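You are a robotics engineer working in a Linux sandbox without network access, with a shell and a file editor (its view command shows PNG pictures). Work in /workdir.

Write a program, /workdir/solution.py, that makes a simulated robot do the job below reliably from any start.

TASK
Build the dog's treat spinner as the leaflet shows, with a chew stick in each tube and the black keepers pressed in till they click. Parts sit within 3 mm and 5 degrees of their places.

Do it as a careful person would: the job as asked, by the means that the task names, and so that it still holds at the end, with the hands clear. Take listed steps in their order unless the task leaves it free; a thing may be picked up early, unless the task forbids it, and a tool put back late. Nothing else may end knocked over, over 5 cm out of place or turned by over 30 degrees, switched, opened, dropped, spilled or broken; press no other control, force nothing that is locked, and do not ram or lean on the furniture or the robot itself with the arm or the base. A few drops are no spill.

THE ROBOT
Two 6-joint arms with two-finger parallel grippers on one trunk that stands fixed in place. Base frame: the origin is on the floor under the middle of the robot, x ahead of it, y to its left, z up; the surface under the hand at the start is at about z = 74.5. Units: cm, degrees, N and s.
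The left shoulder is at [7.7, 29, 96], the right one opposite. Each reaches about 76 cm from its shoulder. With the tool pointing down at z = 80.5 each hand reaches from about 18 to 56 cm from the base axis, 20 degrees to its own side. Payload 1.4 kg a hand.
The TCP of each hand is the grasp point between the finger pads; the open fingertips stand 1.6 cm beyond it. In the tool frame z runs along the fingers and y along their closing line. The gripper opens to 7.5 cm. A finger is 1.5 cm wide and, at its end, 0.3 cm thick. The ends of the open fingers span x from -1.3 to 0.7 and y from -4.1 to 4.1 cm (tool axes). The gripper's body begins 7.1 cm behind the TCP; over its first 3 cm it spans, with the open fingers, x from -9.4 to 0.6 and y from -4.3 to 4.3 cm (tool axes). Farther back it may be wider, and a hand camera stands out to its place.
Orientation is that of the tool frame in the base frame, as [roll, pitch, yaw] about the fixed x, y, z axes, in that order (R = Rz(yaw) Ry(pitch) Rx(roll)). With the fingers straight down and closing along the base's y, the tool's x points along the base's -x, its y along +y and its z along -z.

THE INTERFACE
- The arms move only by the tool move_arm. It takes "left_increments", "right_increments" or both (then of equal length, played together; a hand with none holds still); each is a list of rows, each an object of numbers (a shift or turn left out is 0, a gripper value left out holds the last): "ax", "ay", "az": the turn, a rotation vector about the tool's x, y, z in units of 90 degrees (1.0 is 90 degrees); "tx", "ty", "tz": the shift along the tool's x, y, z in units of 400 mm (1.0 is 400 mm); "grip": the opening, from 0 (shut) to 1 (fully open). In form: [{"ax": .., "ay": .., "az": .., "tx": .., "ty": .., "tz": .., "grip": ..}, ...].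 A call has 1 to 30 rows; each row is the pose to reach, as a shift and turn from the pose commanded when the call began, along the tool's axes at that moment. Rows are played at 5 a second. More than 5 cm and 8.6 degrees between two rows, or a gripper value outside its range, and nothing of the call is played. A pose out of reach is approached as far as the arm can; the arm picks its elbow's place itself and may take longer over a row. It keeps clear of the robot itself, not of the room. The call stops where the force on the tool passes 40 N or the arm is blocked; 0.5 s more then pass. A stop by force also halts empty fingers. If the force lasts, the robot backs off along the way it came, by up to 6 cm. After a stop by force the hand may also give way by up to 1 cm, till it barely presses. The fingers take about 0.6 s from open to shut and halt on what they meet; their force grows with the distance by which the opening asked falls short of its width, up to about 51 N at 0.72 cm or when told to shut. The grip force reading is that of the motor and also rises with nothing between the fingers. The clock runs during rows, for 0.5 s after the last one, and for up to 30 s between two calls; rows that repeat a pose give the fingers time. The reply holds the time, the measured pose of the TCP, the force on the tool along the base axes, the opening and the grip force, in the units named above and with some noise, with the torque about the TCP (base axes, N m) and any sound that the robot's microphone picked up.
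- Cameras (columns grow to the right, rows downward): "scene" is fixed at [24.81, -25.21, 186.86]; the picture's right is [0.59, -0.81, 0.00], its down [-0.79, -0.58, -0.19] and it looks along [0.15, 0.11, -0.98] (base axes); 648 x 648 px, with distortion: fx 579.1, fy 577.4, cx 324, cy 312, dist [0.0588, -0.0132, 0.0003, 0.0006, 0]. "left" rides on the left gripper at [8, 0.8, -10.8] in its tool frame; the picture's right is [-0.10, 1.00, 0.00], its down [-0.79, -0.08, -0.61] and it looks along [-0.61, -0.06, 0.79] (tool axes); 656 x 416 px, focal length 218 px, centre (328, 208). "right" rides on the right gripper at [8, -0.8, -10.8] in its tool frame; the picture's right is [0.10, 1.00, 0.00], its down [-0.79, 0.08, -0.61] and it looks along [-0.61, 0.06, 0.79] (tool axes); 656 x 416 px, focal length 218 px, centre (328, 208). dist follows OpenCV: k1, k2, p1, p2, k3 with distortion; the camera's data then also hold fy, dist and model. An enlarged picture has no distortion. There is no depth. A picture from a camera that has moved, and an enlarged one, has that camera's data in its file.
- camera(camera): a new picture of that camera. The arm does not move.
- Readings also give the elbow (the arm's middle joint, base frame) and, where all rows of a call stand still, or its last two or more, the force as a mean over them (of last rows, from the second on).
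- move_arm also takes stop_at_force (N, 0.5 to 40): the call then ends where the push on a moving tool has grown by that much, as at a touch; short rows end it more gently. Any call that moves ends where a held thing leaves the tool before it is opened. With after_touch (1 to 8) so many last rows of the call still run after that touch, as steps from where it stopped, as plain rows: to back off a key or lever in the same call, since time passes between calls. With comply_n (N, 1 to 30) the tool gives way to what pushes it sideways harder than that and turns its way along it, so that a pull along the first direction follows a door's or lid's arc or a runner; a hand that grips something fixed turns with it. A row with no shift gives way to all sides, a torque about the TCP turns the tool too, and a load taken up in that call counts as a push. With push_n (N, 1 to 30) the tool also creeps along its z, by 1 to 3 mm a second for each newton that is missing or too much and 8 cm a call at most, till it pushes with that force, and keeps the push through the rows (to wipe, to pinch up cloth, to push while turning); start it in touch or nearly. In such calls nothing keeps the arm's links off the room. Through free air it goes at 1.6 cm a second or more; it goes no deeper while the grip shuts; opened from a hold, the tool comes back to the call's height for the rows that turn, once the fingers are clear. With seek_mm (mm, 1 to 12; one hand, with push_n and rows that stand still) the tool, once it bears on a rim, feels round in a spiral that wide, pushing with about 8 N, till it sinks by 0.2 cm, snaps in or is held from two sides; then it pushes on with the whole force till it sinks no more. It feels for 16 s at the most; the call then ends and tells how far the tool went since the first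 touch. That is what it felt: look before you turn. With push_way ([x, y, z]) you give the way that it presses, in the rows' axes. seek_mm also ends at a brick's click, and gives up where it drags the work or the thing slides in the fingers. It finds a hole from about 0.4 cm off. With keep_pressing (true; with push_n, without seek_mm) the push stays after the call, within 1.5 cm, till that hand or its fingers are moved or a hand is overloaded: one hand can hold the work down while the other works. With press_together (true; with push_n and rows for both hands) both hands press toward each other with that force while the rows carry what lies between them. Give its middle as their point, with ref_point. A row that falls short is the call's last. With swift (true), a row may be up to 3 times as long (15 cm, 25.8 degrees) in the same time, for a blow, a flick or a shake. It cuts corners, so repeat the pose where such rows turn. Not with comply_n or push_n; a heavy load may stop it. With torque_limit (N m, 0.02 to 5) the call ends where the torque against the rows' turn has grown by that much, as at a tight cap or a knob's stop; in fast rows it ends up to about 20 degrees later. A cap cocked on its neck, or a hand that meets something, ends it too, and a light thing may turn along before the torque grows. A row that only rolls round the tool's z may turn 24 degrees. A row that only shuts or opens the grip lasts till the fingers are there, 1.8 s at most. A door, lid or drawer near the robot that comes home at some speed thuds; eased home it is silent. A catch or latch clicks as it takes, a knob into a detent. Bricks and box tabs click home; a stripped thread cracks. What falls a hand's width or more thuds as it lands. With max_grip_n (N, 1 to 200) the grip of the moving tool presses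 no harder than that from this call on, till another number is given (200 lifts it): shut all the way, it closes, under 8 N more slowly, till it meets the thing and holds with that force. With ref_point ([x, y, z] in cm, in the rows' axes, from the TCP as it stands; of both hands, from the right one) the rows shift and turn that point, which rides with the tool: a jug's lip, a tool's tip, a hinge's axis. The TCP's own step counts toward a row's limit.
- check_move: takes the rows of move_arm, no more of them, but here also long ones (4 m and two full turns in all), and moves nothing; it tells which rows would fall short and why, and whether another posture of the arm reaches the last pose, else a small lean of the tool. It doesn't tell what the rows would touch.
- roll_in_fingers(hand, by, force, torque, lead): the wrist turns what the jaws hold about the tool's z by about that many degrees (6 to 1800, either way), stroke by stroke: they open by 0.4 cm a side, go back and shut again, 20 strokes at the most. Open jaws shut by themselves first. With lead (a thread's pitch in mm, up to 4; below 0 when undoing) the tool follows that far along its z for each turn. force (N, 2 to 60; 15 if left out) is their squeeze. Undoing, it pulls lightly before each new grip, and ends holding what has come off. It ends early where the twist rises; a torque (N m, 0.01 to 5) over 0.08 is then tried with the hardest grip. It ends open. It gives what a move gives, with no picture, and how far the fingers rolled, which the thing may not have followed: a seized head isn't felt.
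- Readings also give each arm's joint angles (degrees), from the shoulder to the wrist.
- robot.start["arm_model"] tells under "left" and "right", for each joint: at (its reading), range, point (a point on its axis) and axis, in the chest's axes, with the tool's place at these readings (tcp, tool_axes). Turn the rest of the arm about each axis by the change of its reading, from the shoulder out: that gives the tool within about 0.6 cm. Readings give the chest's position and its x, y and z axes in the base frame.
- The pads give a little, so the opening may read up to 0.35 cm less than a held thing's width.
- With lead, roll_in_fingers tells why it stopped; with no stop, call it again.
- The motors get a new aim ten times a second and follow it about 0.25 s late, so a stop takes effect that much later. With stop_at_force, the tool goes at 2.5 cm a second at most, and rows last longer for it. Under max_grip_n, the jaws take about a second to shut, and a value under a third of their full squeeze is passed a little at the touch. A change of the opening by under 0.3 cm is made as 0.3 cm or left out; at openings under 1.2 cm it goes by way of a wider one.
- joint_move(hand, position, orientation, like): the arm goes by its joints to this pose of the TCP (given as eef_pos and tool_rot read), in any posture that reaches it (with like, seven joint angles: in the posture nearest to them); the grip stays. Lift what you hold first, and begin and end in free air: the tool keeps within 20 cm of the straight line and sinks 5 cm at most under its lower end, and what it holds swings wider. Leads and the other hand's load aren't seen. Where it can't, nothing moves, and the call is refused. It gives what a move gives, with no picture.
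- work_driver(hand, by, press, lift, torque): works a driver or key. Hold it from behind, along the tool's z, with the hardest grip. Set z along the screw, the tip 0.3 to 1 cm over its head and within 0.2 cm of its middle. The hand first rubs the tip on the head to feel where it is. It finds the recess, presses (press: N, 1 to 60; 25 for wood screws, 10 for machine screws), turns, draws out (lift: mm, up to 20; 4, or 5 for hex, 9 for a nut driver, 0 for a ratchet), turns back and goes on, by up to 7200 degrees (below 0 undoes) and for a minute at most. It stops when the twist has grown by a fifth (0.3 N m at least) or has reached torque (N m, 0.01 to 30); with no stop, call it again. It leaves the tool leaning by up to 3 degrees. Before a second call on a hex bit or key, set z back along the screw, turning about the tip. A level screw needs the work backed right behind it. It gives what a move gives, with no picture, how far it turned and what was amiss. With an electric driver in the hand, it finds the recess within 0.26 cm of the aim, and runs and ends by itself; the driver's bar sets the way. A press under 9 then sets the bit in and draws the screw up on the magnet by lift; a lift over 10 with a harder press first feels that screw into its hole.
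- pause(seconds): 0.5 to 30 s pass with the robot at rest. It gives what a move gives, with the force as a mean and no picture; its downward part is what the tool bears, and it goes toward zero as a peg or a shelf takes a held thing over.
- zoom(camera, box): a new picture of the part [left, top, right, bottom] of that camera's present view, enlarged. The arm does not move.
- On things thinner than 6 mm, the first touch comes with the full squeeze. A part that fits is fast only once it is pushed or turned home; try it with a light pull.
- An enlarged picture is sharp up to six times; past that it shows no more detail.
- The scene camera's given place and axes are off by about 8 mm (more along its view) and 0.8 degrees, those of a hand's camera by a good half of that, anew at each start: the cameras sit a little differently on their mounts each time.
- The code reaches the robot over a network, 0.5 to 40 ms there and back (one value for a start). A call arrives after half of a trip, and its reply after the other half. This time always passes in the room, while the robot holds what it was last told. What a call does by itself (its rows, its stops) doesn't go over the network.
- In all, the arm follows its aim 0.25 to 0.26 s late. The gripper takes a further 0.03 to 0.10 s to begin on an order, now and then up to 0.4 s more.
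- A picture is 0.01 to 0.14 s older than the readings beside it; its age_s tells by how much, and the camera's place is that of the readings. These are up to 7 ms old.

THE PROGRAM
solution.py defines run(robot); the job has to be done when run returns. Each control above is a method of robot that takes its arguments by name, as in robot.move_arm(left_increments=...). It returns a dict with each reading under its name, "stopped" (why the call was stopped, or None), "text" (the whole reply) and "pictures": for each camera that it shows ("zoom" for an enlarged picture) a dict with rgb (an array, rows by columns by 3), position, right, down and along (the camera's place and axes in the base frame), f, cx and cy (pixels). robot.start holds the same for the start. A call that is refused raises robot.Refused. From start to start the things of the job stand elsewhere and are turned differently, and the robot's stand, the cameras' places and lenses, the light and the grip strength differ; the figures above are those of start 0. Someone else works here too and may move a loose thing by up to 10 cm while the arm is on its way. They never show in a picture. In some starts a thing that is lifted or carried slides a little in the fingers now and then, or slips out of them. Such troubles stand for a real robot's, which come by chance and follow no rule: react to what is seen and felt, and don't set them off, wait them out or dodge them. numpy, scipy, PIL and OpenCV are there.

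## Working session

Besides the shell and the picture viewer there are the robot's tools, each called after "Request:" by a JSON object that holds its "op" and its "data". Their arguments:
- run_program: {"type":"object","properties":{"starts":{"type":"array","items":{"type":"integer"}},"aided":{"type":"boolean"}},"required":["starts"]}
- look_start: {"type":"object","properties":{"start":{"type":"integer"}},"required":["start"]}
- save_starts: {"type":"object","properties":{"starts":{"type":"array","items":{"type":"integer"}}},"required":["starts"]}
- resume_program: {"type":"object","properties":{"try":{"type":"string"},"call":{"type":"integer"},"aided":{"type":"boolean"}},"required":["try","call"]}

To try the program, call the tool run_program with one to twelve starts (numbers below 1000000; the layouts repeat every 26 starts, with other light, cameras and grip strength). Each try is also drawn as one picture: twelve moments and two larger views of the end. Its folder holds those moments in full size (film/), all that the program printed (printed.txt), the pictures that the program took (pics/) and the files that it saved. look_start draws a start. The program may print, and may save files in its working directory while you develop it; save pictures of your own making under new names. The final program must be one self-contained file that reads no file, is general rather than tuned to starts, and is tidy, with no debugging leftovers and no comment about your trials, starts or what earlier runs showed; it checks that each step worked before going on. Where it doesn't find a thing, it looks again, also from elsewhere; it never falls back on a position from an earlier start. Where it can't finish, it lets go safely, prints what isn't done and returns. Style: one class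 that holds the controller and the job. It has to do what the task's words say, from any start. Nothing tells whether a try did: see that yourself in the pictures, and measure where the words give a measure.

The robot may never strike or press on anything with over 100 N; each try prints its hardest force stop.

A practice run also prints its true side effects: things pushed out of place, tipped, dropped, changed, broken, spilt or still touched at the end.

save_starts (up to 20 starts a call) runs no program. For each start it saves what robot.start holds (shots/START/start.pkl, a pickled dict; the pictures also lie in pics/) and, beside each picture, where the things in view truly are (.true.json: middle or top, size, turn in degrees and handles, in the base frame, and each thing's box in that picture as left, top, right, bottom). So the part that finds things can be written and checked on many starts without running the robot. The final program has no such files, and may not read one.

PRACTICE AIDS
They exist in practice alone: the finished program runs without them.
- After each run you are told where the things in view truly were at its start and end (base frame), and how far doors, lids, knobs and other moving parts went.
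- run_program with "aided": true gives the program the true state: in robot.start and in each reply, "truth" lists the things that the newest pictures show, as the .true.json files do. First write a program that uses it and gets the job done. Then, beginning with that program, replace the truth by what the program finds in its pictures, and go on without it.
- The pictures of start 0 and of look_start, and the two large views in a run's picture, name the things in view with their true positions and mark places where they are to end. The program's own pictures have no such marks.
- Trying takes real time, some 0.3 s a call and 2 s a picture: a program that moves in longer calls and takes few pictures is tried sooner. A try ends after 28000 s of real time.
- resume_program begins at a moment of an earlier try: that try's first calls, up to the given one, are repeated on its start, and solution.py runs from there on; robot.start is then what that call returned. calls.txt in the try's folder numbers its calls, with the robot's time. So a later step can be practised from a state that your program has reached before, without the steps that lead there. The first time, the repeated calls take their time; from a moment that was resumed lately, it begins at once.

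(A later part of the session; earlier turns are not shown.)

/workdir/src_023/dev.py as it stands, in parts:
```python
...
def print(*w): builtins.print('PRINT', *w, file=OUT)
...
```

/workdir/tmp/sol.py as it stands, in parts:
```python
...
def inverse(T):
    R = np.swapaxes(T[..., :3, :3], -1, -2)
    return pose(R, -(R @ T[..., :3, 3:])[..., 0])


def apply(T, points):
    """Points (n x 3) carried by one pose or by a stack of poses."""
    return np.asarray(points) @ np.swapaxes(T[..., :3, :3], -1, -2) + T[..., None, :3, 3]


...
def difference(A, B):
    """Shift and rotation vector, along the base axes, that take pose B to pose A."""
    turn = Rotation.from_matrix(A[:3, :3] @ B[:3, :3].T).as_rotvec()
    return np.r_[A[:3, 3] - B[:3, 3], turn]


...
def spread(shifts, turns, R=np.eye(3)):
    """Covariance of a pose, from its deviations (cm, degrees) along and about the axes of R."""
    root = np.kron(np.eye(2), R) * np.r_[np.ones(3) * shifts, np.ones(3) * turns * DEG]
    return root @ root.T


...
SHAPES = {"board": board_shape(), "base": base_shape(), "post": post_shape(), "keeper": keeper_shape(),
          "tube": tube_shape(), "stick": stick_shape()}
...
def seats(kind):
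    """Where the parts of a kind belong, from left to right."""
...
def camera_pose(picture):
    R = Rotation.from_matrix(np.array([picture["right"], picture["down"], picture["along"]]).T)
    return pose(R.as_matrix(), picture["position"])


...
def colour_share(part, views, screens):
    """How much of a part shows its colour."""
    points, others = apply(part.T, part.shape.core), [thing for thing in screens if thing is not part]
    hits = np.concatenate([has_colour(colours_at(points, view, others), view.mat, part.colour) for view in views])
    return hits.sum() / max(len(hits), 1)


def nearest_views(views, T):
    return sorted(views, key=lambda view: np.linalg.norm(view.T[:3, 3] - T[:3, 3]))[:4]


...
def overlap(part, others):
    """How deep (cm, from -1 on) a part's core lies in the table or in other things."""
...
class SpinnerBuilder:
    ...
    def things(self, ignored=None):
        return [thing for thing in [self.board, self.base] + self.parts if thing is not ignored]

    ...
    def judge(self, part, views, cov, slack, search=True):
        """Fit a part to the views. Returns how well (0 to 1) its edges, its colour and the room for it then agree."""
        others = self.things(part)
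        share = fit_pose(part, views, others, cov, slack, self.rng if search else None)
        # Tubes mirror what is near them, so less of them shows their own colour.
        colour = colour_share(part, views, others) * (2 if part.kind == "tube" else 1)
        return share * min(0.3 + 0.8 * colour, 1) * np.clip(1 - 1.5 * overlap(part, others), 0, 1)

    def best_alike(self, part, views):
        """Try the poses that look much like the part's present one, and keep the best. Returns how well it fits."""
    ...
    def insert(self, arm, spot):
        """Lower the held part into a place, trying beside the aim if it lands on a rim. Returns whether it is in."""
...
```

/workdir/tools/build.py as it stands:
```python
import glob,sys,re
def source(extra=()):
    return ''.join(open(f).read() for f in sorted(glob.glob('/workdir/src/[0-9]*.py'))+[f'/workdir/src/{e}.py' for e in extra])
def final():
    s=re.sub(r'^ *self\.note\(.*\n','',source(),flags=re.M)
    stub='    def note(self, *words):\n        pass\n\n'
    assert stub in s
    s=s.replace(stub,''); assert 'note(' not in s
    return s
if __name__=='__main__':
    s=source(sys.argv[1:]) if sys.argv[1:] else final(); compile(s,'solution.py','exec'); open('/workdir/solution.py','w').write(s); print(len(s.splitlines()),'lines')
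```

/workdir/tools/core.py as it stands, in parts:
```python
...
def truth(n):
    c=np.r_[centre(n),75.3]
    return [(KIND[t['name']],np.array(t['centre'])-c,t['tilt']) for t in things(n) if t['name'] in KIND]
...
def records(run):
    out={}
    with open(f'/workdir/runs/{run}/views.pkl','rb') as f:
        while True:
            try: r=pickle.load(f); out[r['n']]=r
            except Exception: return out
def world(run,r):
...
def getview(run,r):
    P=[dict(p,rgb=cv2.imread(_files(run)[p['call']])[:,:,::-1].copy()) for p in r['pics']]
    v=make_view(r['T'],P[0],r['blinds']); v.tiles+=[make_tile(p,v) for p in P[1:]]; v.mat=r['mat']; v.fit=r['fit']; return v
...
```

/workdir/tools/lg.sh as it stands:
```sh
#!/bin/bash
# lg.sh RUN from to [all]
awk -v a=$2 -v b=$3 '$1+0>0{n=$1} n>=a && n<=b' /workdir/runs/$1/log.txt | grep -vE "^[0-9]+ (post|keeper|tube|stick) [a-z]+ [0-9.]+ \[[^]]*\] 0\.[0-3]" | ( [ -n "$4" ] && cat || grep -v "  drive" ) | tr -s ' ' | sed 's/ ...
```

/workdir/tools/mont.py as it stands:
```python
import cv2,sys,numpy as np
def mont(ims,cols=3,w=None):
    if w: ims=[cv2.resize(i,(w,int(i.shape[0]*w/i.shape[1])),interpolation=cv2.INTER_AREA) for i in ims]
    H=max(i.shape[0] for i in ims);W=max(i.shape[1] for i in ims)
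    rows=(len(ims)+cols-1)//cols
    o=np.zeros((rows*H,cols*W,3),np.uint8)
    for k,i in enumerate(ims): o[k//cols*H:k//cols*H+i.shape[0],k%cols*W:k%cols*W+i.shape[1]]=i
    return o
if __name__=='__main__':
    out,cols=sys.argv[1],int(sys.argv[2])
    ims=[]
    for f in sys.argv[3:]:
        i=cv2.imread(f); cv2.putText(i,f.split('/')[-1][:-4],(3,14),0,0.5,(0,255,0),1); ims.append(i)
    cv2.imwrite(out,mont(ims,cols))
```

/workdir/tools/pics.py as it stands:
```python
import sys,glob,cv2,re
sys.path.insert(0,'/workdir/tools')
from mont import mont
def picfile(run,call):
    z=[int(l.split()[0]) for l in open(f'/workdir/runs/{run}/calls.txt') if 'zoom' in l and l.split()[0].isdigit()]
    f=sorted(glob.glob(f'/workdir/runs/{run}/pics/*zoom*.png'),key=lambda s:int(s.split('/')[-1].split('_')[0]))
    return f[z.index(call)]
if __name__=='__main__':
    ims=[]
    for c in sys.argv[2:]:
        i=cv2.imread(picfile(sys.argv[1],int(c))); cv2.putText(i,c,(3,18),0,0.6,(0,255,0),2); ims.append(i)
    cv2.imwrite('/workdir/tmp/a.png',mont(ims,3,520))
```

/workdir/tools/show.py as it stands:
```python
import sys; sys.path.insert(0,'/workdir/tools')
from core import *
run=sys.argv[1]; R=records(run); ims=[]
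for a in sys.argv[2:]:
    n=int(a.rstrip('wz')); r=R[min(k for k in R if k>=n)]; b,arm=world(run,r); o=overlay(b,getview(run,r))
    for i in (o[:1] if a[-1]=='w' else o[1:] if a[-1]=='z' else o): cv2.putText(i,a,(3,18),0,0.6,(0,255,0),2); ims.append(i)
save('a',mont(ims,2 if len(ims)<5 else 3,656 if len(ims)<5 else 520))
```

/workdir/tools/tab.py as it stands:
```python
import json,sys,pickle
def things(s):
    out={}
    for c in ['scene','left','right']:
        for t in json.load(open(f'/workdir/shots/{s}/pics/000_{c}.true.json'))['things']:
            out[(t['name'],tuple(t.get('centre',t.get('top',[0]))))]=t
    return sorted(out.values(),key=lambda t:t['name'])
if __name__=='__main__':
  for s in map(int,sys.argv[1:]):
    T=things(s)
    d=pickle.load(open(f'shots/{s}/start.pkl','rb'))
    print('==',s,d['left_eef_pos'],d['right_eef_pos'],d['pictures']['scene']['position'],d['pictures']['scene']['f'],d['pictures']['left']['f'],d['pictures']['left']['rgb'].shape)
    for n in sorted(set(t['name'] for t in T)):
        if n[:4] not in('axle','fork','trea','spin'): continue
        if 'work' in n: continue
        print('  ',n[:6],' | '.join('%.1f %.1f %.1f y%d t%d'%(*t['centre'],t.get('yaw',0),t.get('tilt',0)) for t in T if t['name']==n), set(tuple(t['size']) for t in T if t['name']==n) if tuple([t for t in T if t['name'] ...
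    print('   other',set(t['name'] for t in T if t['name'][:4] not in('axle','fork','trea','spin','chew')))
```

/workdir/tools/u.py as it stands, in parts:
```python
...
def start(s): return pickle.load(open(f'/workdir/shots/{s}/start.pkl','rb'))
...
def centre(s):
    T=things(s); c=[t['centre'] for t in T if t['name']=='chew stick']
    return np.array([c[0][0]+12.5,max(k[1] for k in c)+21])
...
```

```bash
cd /workdir && bash tools/lg.sh 027_start119 904 912 1 | cut -c1-150;  python3 tools/show.py 027_start119 748z 696z 907w 767w; bash tools/lg.sh 027_start119 1225 1330 1 | grep -v " sink \| stick brown" | cut -c1-150
```

```text
904 swing 0.83 [0.03 0.1 -0.03 -0.32 -0.02 -0.02]
904 PLAN stick right 14.3 2.0 [-21.13 -41.18 0.19] z [0.01 -0.36 -0.93] x [0.01 0.93 -0.36] [[0. -0. -2.]]
905 drive r 23 t1120 [-21.21 -39.08 4.8] err [-0.19 -0.2 0.15 0.19 0.52 -0.04] F [-0.5 -0.7 2.]
907 track stick 0.1 [0.02 0. -0.01 0. -0. 0.57]
907 track stick 0.17 [-0.33 -0.8 0.91 1.69 -0.02 1.55]
PRINT The stick is not where it was.
908 drive r 13 t1124 [-25.89 -45.59 24.67] err [0.37 -0.02 -0.03 -0.04 0.59 -0.37] F [-0.6 1.7 0.1]
911 drive r 7 t1126 [-17.94 -40.73 26.04] err [0.14 -0.23 0.15 0.05 0.39 0.29] F [0. 0.7 -0.7]
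1226 hold [0.93 0.92] 0.38 [0. 0. 0. 0.03 0.15 -0.01]
1226 centre [0.03 -0.08]
1227 drive r 2 t1544 [-0.18 -0.38 15.96] err [0.03 -0.08 0.03 -0. 0.31 -0.06] F [-1.7 -0.9 -0.4]
1229 hold [0.93 0.92] 0.36 [0. 0. 0. 0.02 0.15 -0.01]
1229 in [0.14 0.02 -0.06 -0.32 0.54 -0.06]
1230 grip 3.91 3.91 0.1 F [-0.2 0.3 0.7]
1231 drive r 4 t1547 [-0.09 -0.16 19.58] err [0.09 0.08 0.06 0.07 -0.21 0.05] F [-5.1 -1.5 -1.8]
1232 drive r 1 t1548 [0.04 -0.19 20.49] err [0.13 -0.05 -0.09 0.06 0.24 -0.] F [-0.5 1. -0.5]
1233 drive r 14 t1551 [-6.25 4.97 19.29] err [-0.05 0.04 0.22 0.25 0.08 0.04] F [0.2 1.2 0.5]
1235 track stick 0.69 [0.06 -0.07 0.02 0.13 0.11 -0.]
1235 INSPECT stick True [0.8 0.87] [0.06 -0.07 0.02 0.13 0.11 -0.]
1237 swing 0.84 [0.08 -0.04 0.08 -0.06 -0.1 0.05]
1239 swing 0.83 [0.08 -0.04 0.04 -0.1 -0.16 0.03]
1241 swing 0.82 [0.08 -0.04 0.03 -0.1 -0.18 0.04]
1243 swing 0.8 [0.07 -0.04 0.03 -0.11 -0.42 0.06]
1243 DRAG stick left [3.8 6.85 3.24] [-1.53 -3.7 0.] [-0. -0.87 -0.5] [[4.77 9.19 2.94]]
1244 drive r 23 t1561 [-19.57 -45.58 40.68] err [-0.1 -0.11 -0.03 -0.13 0.11 -0.05] F [-0.1 0.9 -1.5]
1245 drive l 27 t1567 [4.91 10.68 6.88] err [0.15 0.19 0.19 0.11 -0.44 0.06] F [-2.2 1.6 0.9]
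1246 drive l 8 t1569 [4.83 10.51 3.75] err [0.07 0.02 0.06 0.1 -0.24 0.16] F [-3.2 0.5 0.6]
1247 drive l 10 t1572 [3.22 7.07 3.56] err [-0.01 0.28 -0.13 0.27 -0.06 0.04] F [2.3 0.5 -1.1]
1248 drive l 2 t1573 [3.31 7.18 3.65] err [-0.08 0.02 -0.03 0.25 -0.06 0.14] F [2.7 0. -0.8]
1249 drive l 3 t1574 [3.29 9.8 5.12] err [-0.02 0.03 -0.04 -0.01 0.02 0.22] F [2.3 0.3 -0.5]
1250 drive l 26 t1580 [-18.38 60.29 40.24] err [0.27 -0.04 0.13 -0.13 -0.11 -0.14] F [1. 0.2 -0.7]
1251 drive r 19 t1584 [-1.01 0.45 23.44] err [-0.12 -0.17 -0.04 -0.02 -0.15 -0.14] F [-3.1 -0.8 -2.3]
1254 drive r 19 t1588 [-19.52 -45.53 40.87] err [-0.03 -0.06 0.16 0.08 -0.08 -0.14] F [0.4 -0.9 1.8]
1255 drive l 30 t1595 [1.12 9.41 25.31] err [-0.1 0.08 0.06 -0.09 -0.08 0.1] F [-3.2 2.2 -1.9]
1258 drive l 28 t1601 [-18.58 60.36 40.21] err [0.06 0.03 0.09 0.04 0.04 -0.22] F [-1.6 -1.7 -0.9]
1259 drive r 27 t1608 [2.24 3.52 25.14] err [0.3 -0.15 -0.21 0.03 -0.09 -0.17] F [5. 3.2 2.]
1261 track stick 0.24 [0.04 0. 0.02 -0. -0.08 0.71]
1261 track stick 0.82 [0.78 0.84 -0.06 -0.25 0.39 -10.2]
1262 drive r 7 t1610 [-6.02 7.15 24.05] err [0.2 -0.21 -0.18 0.09 -0.08 -0.03] F [0.2 -1. -0.7]
1265 drive r 29 t1617 [-19.45 -45.38 40.65] err [0.03 0.13 -0.09 0.24 0.18 -0.02] F [0.1 -0.1 -0.8]
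1266 drive l 20 t1621 [6.13 16.77 22.48] err [0.26 0.09 0.13 0.33 -0.4 0.05] F [1.1 0.7 0.8]
1269 drive l 20 t1626 [-18.63 60.44 40.27] err [-0. 0.11 0.13 -0.26 0.03 0.05] F [0.4 0.8 1.8]
1270 drive r 27 t1632 [2.3 3.04 25.94] err [-0.06 0.13 0.09 0.05 -0.2 -0.3] F [1.4 0.5 1.1]
1272 track stick 0.9 [-0.01 0.02 0.01 0.01 -0.01 -0.28]
1272 DRAG stick left [3.96 4.84 3.18] [-1.53 -3.7 0.] [-0. -0.87 -0.5] [[4.9 7.13 2.88]]
1273 drive r 27 t1640 [-19.56 -45.57 40.67] err [-0.09 -0.06 -0.07 -0.08 0.08 -0.06] F [0. -1.1 2.4]
1274 drive l 28 t1647 [4.85 8.34 6.73] err [-0.06 -0.09 0.1 0.31 -0.55 0.24] F [-6.2 1.2 1.4]
1275 drive l 8 t1649 [4.91 8.28 3.74] err [0.01 -0.14 0.12 0.21 -0.45 0.24] F [-3.3 1.1 1.]
1276 drive l 9 t1651 [4.15 5.07 3.22] err [0.8 0.34 -0.4 1.21 -1.85 1.04] F [5.8 0.4 -1.7]
1277 drive l 2 t1652 [4.11 5.24 3.23] err [0.59 0.14 -0.38 1.19 -1.84 1.14] F [6.8 0.1 -1.6]
1278 drive l 3 t1653 [3.98 7.66 4.68] err [-0.21 -0.15 -0.11 -0.02 0.32 -0.28] F [2.1 -0.6 -0.1]
1279 drive l 28 t1659 [-18.25 60.53 40.46] err [0.38 0.19 0.32 -0.26 0.03 -0.54] F [0.9 0.8 0.4]
1280 drive r 20 t1664 [0.53 0.35 25.45] err [0.06 -0.3 0.2 -0.1 -0.4 0.03] F [-0.3 -0.9 0.2]
1283 drive r 19 t1669 [-19.5 -45.46 40.68] err [-0.01 0.04 -0.06 0.26 0.03 0.14] F [-1.2 1. -2.2]
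1284 drive l 30 t1675 [1.84 7.39 26.4] err [-0.1 -0.04 0.13 -0.26 0.08 0.17] F [1. -1.3 1.2]
1287 drive l 28 t1682 [-18.49 60.4 40.44] err [0.14 0.06 0.29 -0.14 0.41 -0.35] F [-0.5 -1.9 -1.5]
1288 drive r 19 t1686 [5.92 -5.65 23.55] err [-0.12 0.15 0.23 -0.27 -0.43 0.3] F [-1.9 -0.2 -0.4]
1290 track stick 0.0 [0.11 0.11 0.01 -0. -0.04 0.95]
1290 track stick 0.91 [0.4 1.84 0.04 -1.02 1.33 -44.38]
1291 drive r 9 t1691 [0.45 -0.59 24.97] err [0.09 -0.14 -0.12 0.29 0.11 -0.16] F [1.9 0.8 1.6]
1294 drive r 20 t1696 [-19.55 -45.58 40.89] err [-0.06 -0.08 0.14 0.22 0.07 -0.33] F [1.5 -0.3 2.5]
1295 drive l 28 t1702 [0.23 7.33 25.12] err [0. -0.02 0.3 -0.32 0.13 0.03] F [1.5 -1.6 1.3]
1298 drive l 28 t1709 [-18.47 60.34 40.24] err [0.15 -0. 0.09 -0.14 0.41 -0.55] F [1.6 0.9 3.4]
1299 drive r 18 t1713 [6.1 -7.11 23.78] err [-0.27 0.21 -0.03 -0.03 -0.16 0.06] F [-2.4 -1.2 -0.3]
1301 track stick 0.9 [0.01 0.02 0.01 -0.02 -0.02 -0.33]
1302 drive r 7 t1715 [-2.06 -0.65 25.04] err [-0.05 0.17 -0.31 0.13 0.04 -0.19] F [1.4 0.8 -0.2]
1305 drive r 18 t1720 [-19.35 -45.6 40.69] err [0.15 -0.09 -0.07 0.16 0.26 0.02] F [1.5 -0.8 2.9]
1306 drive l 28 t1726 [-0.18 7.3 25.09] err [-0.14 -0.01 0.28 -0.2 0.17 0.07] F [0.4 0.1 0.6]
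1309 drive l 28 t1732 [-18.26 60.4 40.23] err [0.37 0.05 0.08 -0.12 0.56 -0.49] F [0.1 -0.1 -2.6]
1310 drive r 19 t1736 [6.19 -6.99 22.8] err [-0.06 0.01 0.3 -0.05 -0.26 0.12] F [-4.5 -0.2 -1.5]
1312 track stick 0.92 [0. -0.01 0. 0.01 -0. -0.17]
1313 drive r 7 t1741 [-1.86 -0.72 25.28] err [-0.1 0.11 0.07 0.11 0.16 -0.2] F [4.5 1.1 2.2]
1316 drive r 19 t1746 [-19.68 -45.26 40.86] err [-0.16 0.26 0.1 0.41 0.03 -0.19] F [0.3 -0.8 0.8]
1317 drive l 28 t1752 [-0.21 7.58 25.9] err [-0.22 0.08 0.19 -0.32 0.2 0.14] F [-0.5 0.9 -0.6]
1320 drive l 28 t1758 [-18.4 60.41 40.08] err [0.22 0.06 -0.08 -0.4 0.44 -0.3] F [-0.5 -1.5 -1.9]
1321 drive r 27 t1764 [0.25 0.41 24.79] err [-0.09 0.18 -0.04 0.08 -0.17 -0.15] F [-3.5 -1.4 -2.2]
1323 track stick 0.91 [-0. 0. -0. 0.01 0. -0.01]
1324 drive r 7 t1769 [-7.72 5.46 24.11] err [-0.17 -0.05 0.08 0.02 0.08 0.08] F [2.6 3. 0.7]
1327 drive r 30 t1776 [-19.47 -45.54 40.71] err [0.05 -0.04 -0.06 -0.08 0.34 -0.11] F [1.5 -1.3 1.7]
1328 drive l 21 t1781 [6.93 15.76 22.77] err [-0.02 0.06 0.04 -0.19 0.12 -0.2] F [5. -0.8 1.3]
```

View /workdir/tmp/a.png

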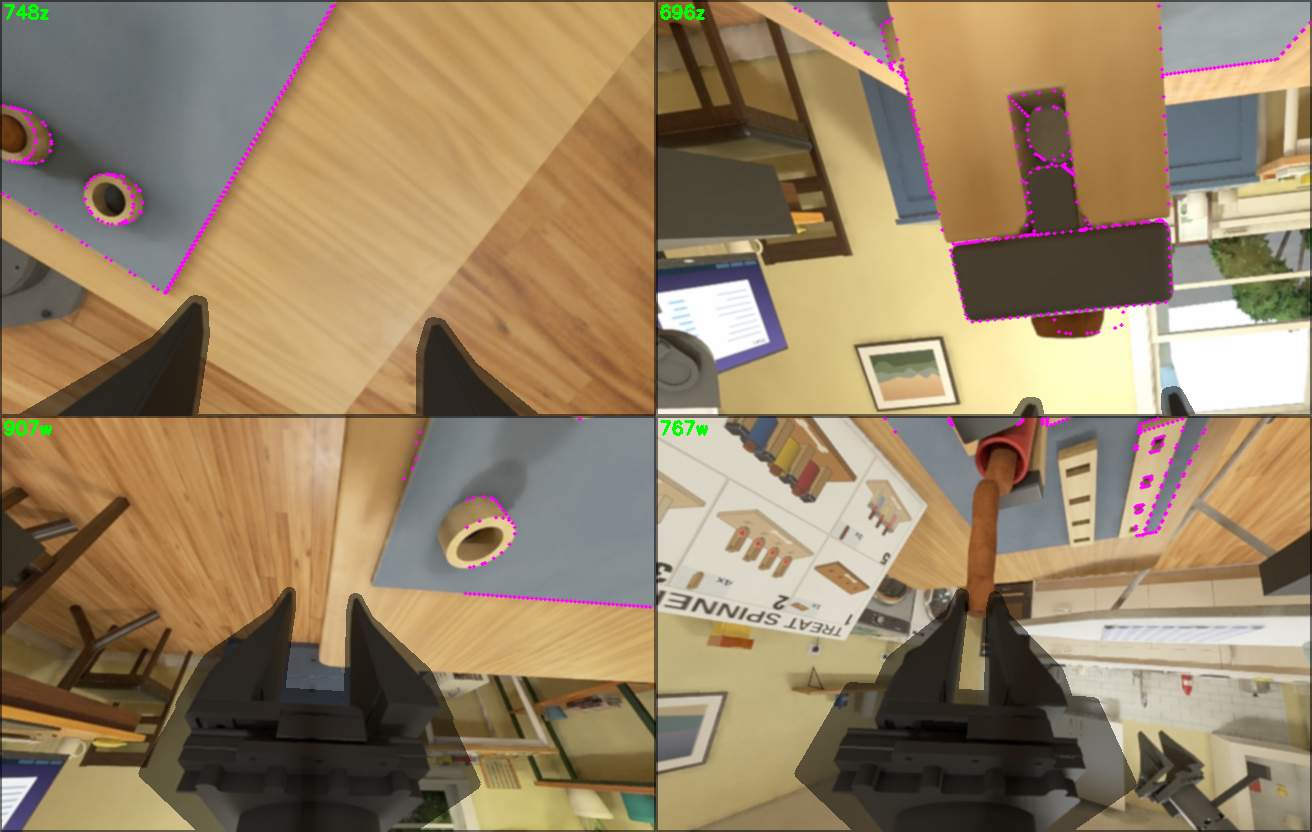

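```bash
cd /workdir && cat tools/u.py | head -40; cat > tmp/te.py <<'E'
import sys; sys.path.insert(0,'tools')
from core import *
ims=[]
for n in (0,3,7,11,15,18,21,24):
    s=start(n); p=s['pictures']['scene']; c=np.r_[centre(n),75.3]
    im=p['rgb'].copy(); C=camera_pose(p)
    P=np.array([(-21,y,-0.8) for y in np.arange(-60,61,3)]+[(x,y,-0.8) for x in np.arange(-21,50,3) for y in (-60,60)])+c
    L=apply(inverse(C),P); uv=L[:,:2]/L[:,2:]; r2=(uv**2).sum(1,keepdims=True); d=p.get('dist',[0,0]); uv=uv*(1+d[0]*r2+d[1]*r2**2)*p['f']+(p['cx'],p['cy'])
    for q in uv: cv2.circle(im,tuple(int(v) for v in q),2,(255,0,255),-1)
    ims.append(cv2.resize(im,(400,400),interpolation=cv2.INTER_AREA)); print(n,c)
cv2.imwrite('tmp/a.png',np.vstack([np.hstack(ims[:4]),np.hstack(ims[4:])])[:,:,::-1])
E
python3 tmp/te.py
```

```text
import json,pickle,cv2,numpy as np,sys
sys.path.insert(0,'/workdir/tools')
from tab import things
from mont import mont
np.set_printoptions(precision=2,suppress=True,linewidth=170)
def start(s): return pickle.load(open(f'/workdir/shots/{s}/start.pkl','rb'))
def loadpic(f):
    p=json.load(open(f[:-4]+'.json')); p={k:(np.array(v) if isinstance(v,list) else v) for k,v in p.items()}
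    p['rgb']=cv2.imread(f)[:,:,::-1].copy(); return p
def proj(p,X):
    R=np.array([p['right'],p['down'],p['along']]); c=(X-p['position'])@R.T
    x,y=c[...,0]/c[...,2],c[...,1]/c[...,2]
    if 'dist' in p:
        k1,k2,p1,p2,k3=p['dist'][:5] if len(p['dist'])>4 else list(p['dist'])+[0]; r=x*x+y*y; d=1+k1*r+k2*r*r+k3*r**3
        x,y=x*d+2*p1*x*y+p2*(r+2*x*x),y*d+p1*(r+2*y*y)+2*p2*x*y
    return np.stack([p['f']*x+p['cx'],p.get('fy',p['f'])*y+p['cy']],-1)
def warp(p,X):
    uv=proj(p,X).astype(np.float32)-0.5
    return cv2.remap(p['rgb'],uv[...,0],uv[...,1],cv2.INTER_CUBIC)
def ortho(p,x0,x1,y0,y1,z,s):
    xs=np.arange(x1,x0,-1/s);ys=np.arange(y1,y0,-1/s)
    X=np.stack(np.broadcast_arrays(xs[:,None],ys[None,:],z),-1)
    return warp(p,X)
def centre(s):
    T=things(s); c=[t['centre'] for t in T if t['name']=='chew stick']
    return np.array([c[0][0]+12.5,max(k[1] for k in c)+21])
def save(n,im): cv2.imwrite(f'/workdir/tmp/{n}.png',im[:,:,::-1])
def plane(p,O,U,V,u0,u1,v0,v1,s,grid=1):
    us=np.arange(u0,u1,1/s);vs=np.arange(v1,v0,-1/s)
    im=warp(p,np.array(O)+us[None,:,None]*np.array(U)+vs[:,None,None]*np.array(V)).copy()
    ov=im.copy()
    for u in np.arange(np.ceil(u0/grid)*grid,u1,grid):
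        x=int(round((u-u0)*s)); cv2.line(ov,(x,0),(x,9999),(0,255,255),1); cv2.putText(im,'%g'%u,(x+1,12),0,0.4,(255,255,255),1);cv2.putText(ov,'%g'%u,(x+1,12),0,0.4,(255,255,255),1)
    for v in np.arange(np.ceil(v0/grid)*grid,v1,grid):
        y=int(round((v1-v)*s)); cv2.line(ov,(0,y),(9999,y),(0,255,255),1); cv2.putText(im,'%g'%v,(1,y-1),0,0.4,(255,255,255),1);cv2.putText(ov,'%g'%v,(1,y-1),0,0.4,(255,255,255),1)
    return cv2.addWeighted(im,0.75,ov,0.25,0)
0 [50.7 -7.5 75.3]
3 [45.7  7.5 75.3]
7 [55.7 -7.5 75.3]
11 [ 50.7 -12.5  75.3]
15 [50.7 -7.5 75.3]
18 [50.7 -2.5 75.3]
21 [60.7 -7.5 75.3]
24 [60.7  2.5 75.3]
```

View /workdir/tmp/a.png

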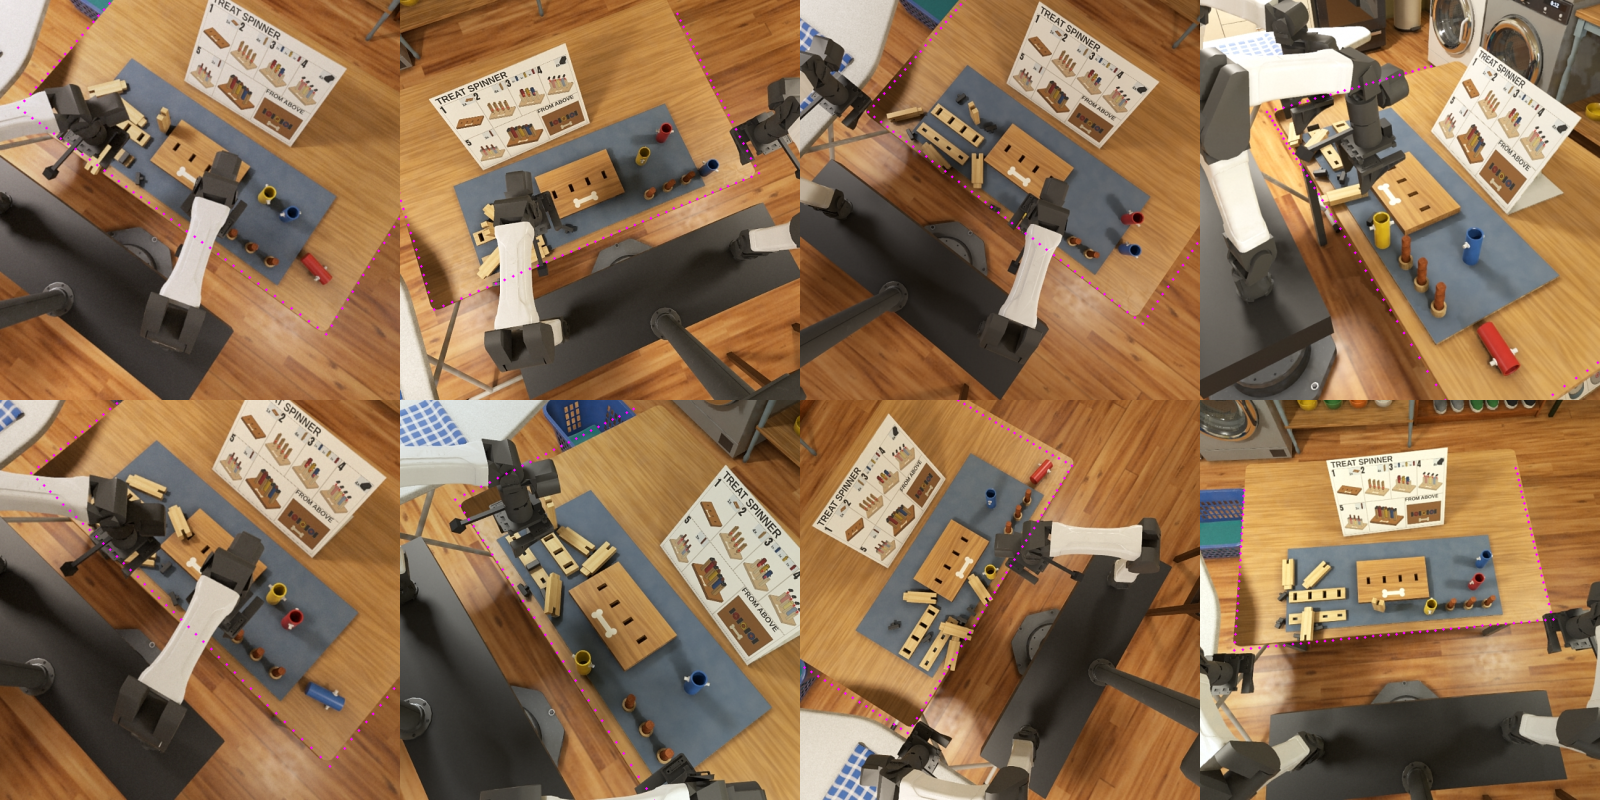

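```bash
cd /workdir && python3 - <<'E'
import sys; sys.path.insert(0,'tools')
from core import *
v=sorted((round(c[0],1),k,n) for n in range(26) for k,c,t in truth(n)); print(v[:8])
v=sorted((round(c[1],1),k,n) for n in range(26) for k,c,t in truth(n)); print(v[:3],v[-3:])
R=records('027_start119')
for n in (1243,1272,1301):
    for p in R[n]['parts']:
        if p[0]=='stick' and p[3] is None: print(n,p[2][:3,3],p[2][:3,2])
E
python3 tools/show.py 027_start119 1235w 1258z 1272z 1301z; grep -n "def grasps" -A50 src/25_grasps.py
```

```text
[(np.float64(-20.1), 'keeper', 3), (np.float64(-19.7), 'keeper', 7), (np.float64(-19.5), 'keeper', 24), (np.float64(-19.3), 'keeper', 13), (np.float64(-18.5), 'keeper', 8), (np.float64(-18.5), 'post', 21), (np.float64(-18.4), 'keeper', 23), (np.float64(-18.3), 'keeper', 17)]
[(np.float64(-49.3), 'tube', 22), (np.float64(-49.0), 'tube', 16), (np.float64(-48.7), 'tube', 5)] [(np.float64(46.2), 'post', 7), (np.float64(48.0), 'post', 14), (np.float64(49.5), 'post', 25)]
1243 [3.8  6.85 3.24] [-1.   -0.01 -0.01]
1272 [3.97 4.82 3.17] [-0.99  0.16 -0.  ]
1301 [3.21 3.91 3.23] [-0.58  0.81  0.01]
45:def grasps(kind):
46-    """All ways to hold a part: tool poses in its frame, widths, and costs that grow as the pads get less of it.
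47-
48-    They come in equal groups, one for each of the part's like turns.
49-    """
50-    shape = SHAPES[kind]
51-    pad = np.array([(x, 0, z) for x in np.arange(-1.3, 0.6, 0.2) for z in np.arange(-0.7, 1.6, 0.2) if x - z > -2.2])
52-    poses, widths, costs = [], [], []
53-    for line, width, aims, cost in grasp_lines(kind):
54-        across = Z if line[2] == 0 else X
55-        R = np.c_[np.cross(line, across), line, across] @ rot(1, np.arange(0, 360, 5 if kind == "keeper" else 10) * DEG)
56-        T = pose(R[:, None], aims - R[:, None] @ PAD_POINT).reshape(-1, 4, 4)
57-        touch = apply(T, pad)
58-        block = min(shape.blocks, key=lambda block: abs(np.ptp(block @ line) - width))
59-        share = (outside(convex(block), touch) < 0).mean(1)
60-        if kind in ("tube", "stick"):
61-            share = 2 * ((np.hypot(touch[..., 0], touch[..., 1]) < 0.3) & (np.abs(touch[..., 2]) < 4.7)).mean(1)
62-        fits = share > (0.07 if cost > 3 else 0.13)
63-        skin = apply(inverse(T), shape.skin)
64-        for k, piece in enumerate(hand_pieces(width) + [box((-1.5, 10), 2, (-13.5, -10.5))]):
65-            near = outside(convex(piece), skin) < (1.0 if k >= 6 else 0.25 if cost > 3 else 0.6)
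66-            fits &= ~(near & ((np.abs(skin[..., 1]) > width / 2 + 0.05) | (k >= 6))).any(1)
67-        if kind == "tube" and abs(line[1]) > 0.6:
68-            along = apply(T, [PAD_POINT])[:, 0, 2]
69-            fits &= np.where(T[:, 2, 2] < 0, along > 2.5, (along < -1) & (T[:, 2, 2] > 0.3))
70-        lever = np.linalg.norm(apply(T, [PAD_POINT])[:, 0], axis=1)
71-        poses.append(T[fits])
72-        widths.append(np.full(fits.sum(), width))
73-        costs.append((cost + 3 * np.exp(-share / 0.15) + 0.04 * lever)[fits])
74-    turns = like_turns(kind)
75-    return Record(kind=kind, T=(turns[:, None] @ np.concatenate(poses)).reshape(-1, 4, 4),
76-                  width=np.tile(np.concatenate(widths), len(turns)), cost=np.tile(np.concatenate(costs), len(turns)))
77-
78-
79-def place(T, cost=0.0, entry=0.0, proud=0.0, way=(0, 0, 3.0), seat=False, pressed=False):
80-    """Somewhere to put a part. It comes from T + way, is guided from entry above T, and is let go proud above T."""
81-    return Record(T=T, on_base=T, cost=cost, entry=entry, proud=proud, way=np.array(way), seat=seat, pressed=pressed,
82-                  part=None, resets=0)
83-
84-
85-def mouth_of(spot, kind):
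86-    """A point just above the opening through which a part enters its place."""
87-    return spot.T[:3, 3] + (FOOT[kind] + spot.entry + 0.8) * Z
88-
89-
90-def askew(spot, part):
91-    """Ways to let a part go on one edge, tilted, so that it settles at a place on level ground."""
92-    angle, corners = (20 if part.kind == "keeper" else 12) * DEG, part.shape.corners
93-    poses = [spot.T @ pose(rot(axis, side * angle)) for axis in range(3) for side in (1, -1)
94-             if abs(spot.T[2, axis]) < 0.5 and not spot.entry]
95-    ground = apply(spot.T, corners)[:, 2].min()
```

View /workdir/tmp/a.png

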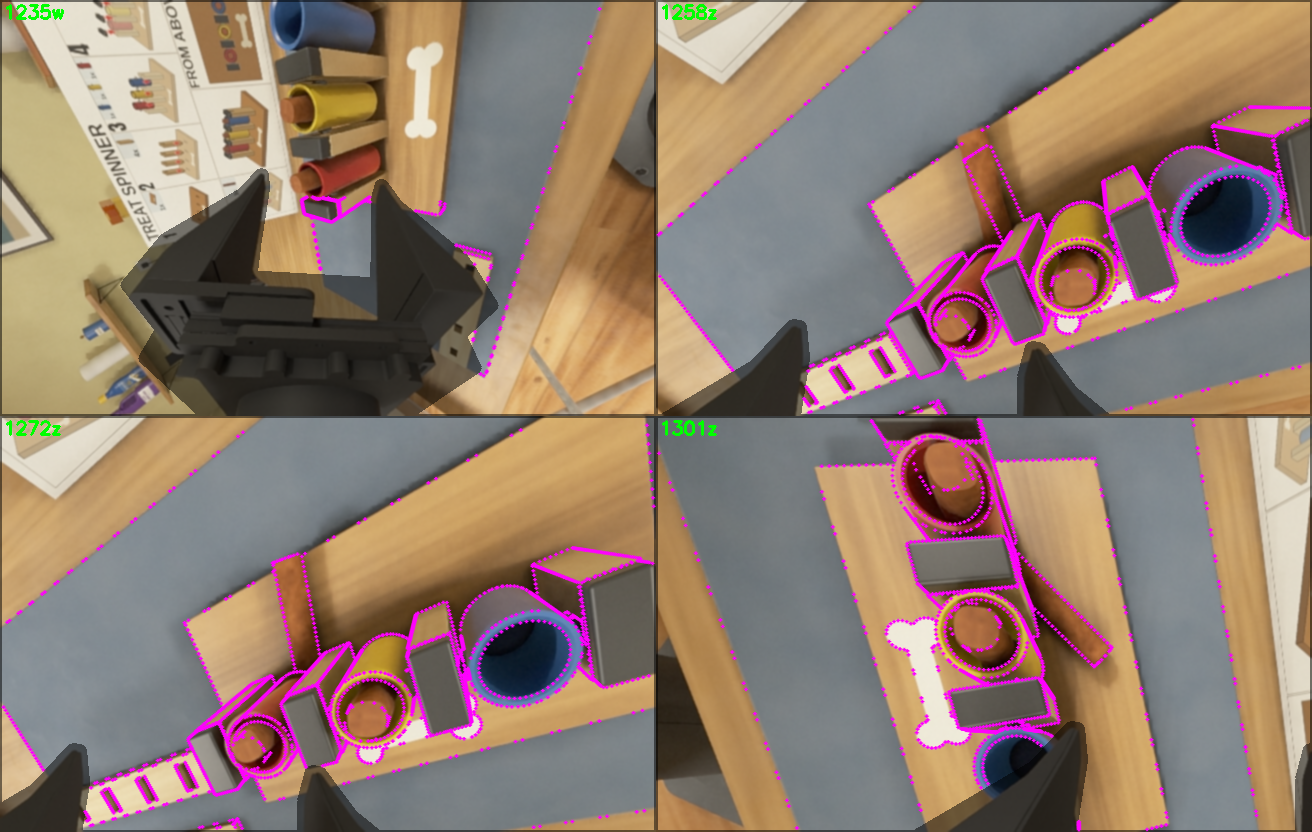

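```bash
cd /workdir && cat > tmp/tr.py <<'E'
import sys; sys.path.insert(0,'tools')
from core import *
run='027_start119'; R=records(run)
for ns,y in (((700,704,708),0),((717,721,724,735,738),0),((843,847,851),0),((1253,1257,1261),0),((1253,1257,1261),1),((1253,1257,1261),2),((1264,1268,1272),0),((1264,1268,1272),1),((1293,1297,1301),0),((1293,1297,1301),1),((1293,1297,1301),2)):
    ns=[min(R,key=lambda k:abs(k-n)) for n in ns]
    b,arm=world(run,R[ns[-1]]); views=[getview(run,R[n]) for n in ns]
    seat=b.seats['stick'][y]; b.parts=[p for p in b.parts if p is not seat.part]
    p=Record(kind='stick',colour='brown',shape=SHAPES['stick'],T=seat.T,seat=None,done=False,failed=[])
    m=b.judge(p,nearest_views(views,seat.T),spread(0.4,(9,9,5)),0.5); T1=p.T
    m2=b.best_alike(p,nearest_views(views,seat.T)) if m>0.35 else 0
    o=b.things(p)
    print(ns,y,'%.2f %.2f'%(m,m2),difference(T1,seat.T)*[1,1,1,57,57,57],difference(p.T,seat.T)[:3],'col %.2f ov %.2f'%(colour_share(p,views,o),overlap(p,o)))
E
python3 tmp/tr.py
```

```text
[700, 704, 708] 0 0.83 0.79 [-0.19 -0.09 -0.02  1.9  -4.84  0.05] [-0.25 -0.1  -0.02] col 1.00 ov -0.16
[717, 721, 724, 738, 738] 0 0.89 0.89 [-0.22 -0.06  0.06  1.69 -5.66 -0.8 ] [-0.24 -0.06  0.08] col 1.00 ov -0.18
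[842, 847, 851] 0 0.12 0.00 [-0.05  0.15 -0.07 -6.78 -1.79  0.05] [-0.05  0.15 -0.07] col 0.00 ov -0.10
[1253, 1257, 1261] 0 0.87 0.86 [0.13 0.   0.02 0.36 7.17 0.16] [0.1  0.01 0.03] col 1.00 ov -0.19
[1253, 1257, 1261] 1 0.86 0.86 [ 0.04  0.04 -0.01  1.64  1.12  0.08] [ 0.04  0.09 -0.02] col 1.00 ov -0.12
[1253, 1257, 1261] 2 0.10 0.00 [ 0.04  0.18 -0.01 -6.59  1.04  0.01] [ 0.04  0.18 -0.01] col 0.00 ov -0.18
[1264, 1268, 1272] 0 0.87 0.88 [ 0.16  0.06  0.04  0.9   6.79 -0.01] [0.13 0.12 0.05] col 1.00 ov -0.21
[1264, 1268, 1272] 1 0.86 0.86 [ 0.02 -0.    0.04  1.27  1.15  0.03] [0.01 0.01 0.05] col 1.00 ov -0.12
[1293, 1297, 1301] 0 0.85 0.87 [ 0.07 -0.04 -0.01  0.44  6.86 -0.03] [-0.01 -0.06  0.01] col 1.00 ov -0.17
[1293, 1297, 1301] 1 0.86 0.86 [ 0.03 -0.02  0.03  0.52  0.6  -0.06] [ 0.03 -0.02  0.03] col 1.00 ov -0.10
[1293, 1297, 1301] 2 0.11 0.00 [ 0.91  0.05 -0.06 -6.71 -0.93 -0.12] [ 0.91  0.05 -0.06] col 0.00 ov 0.17
```

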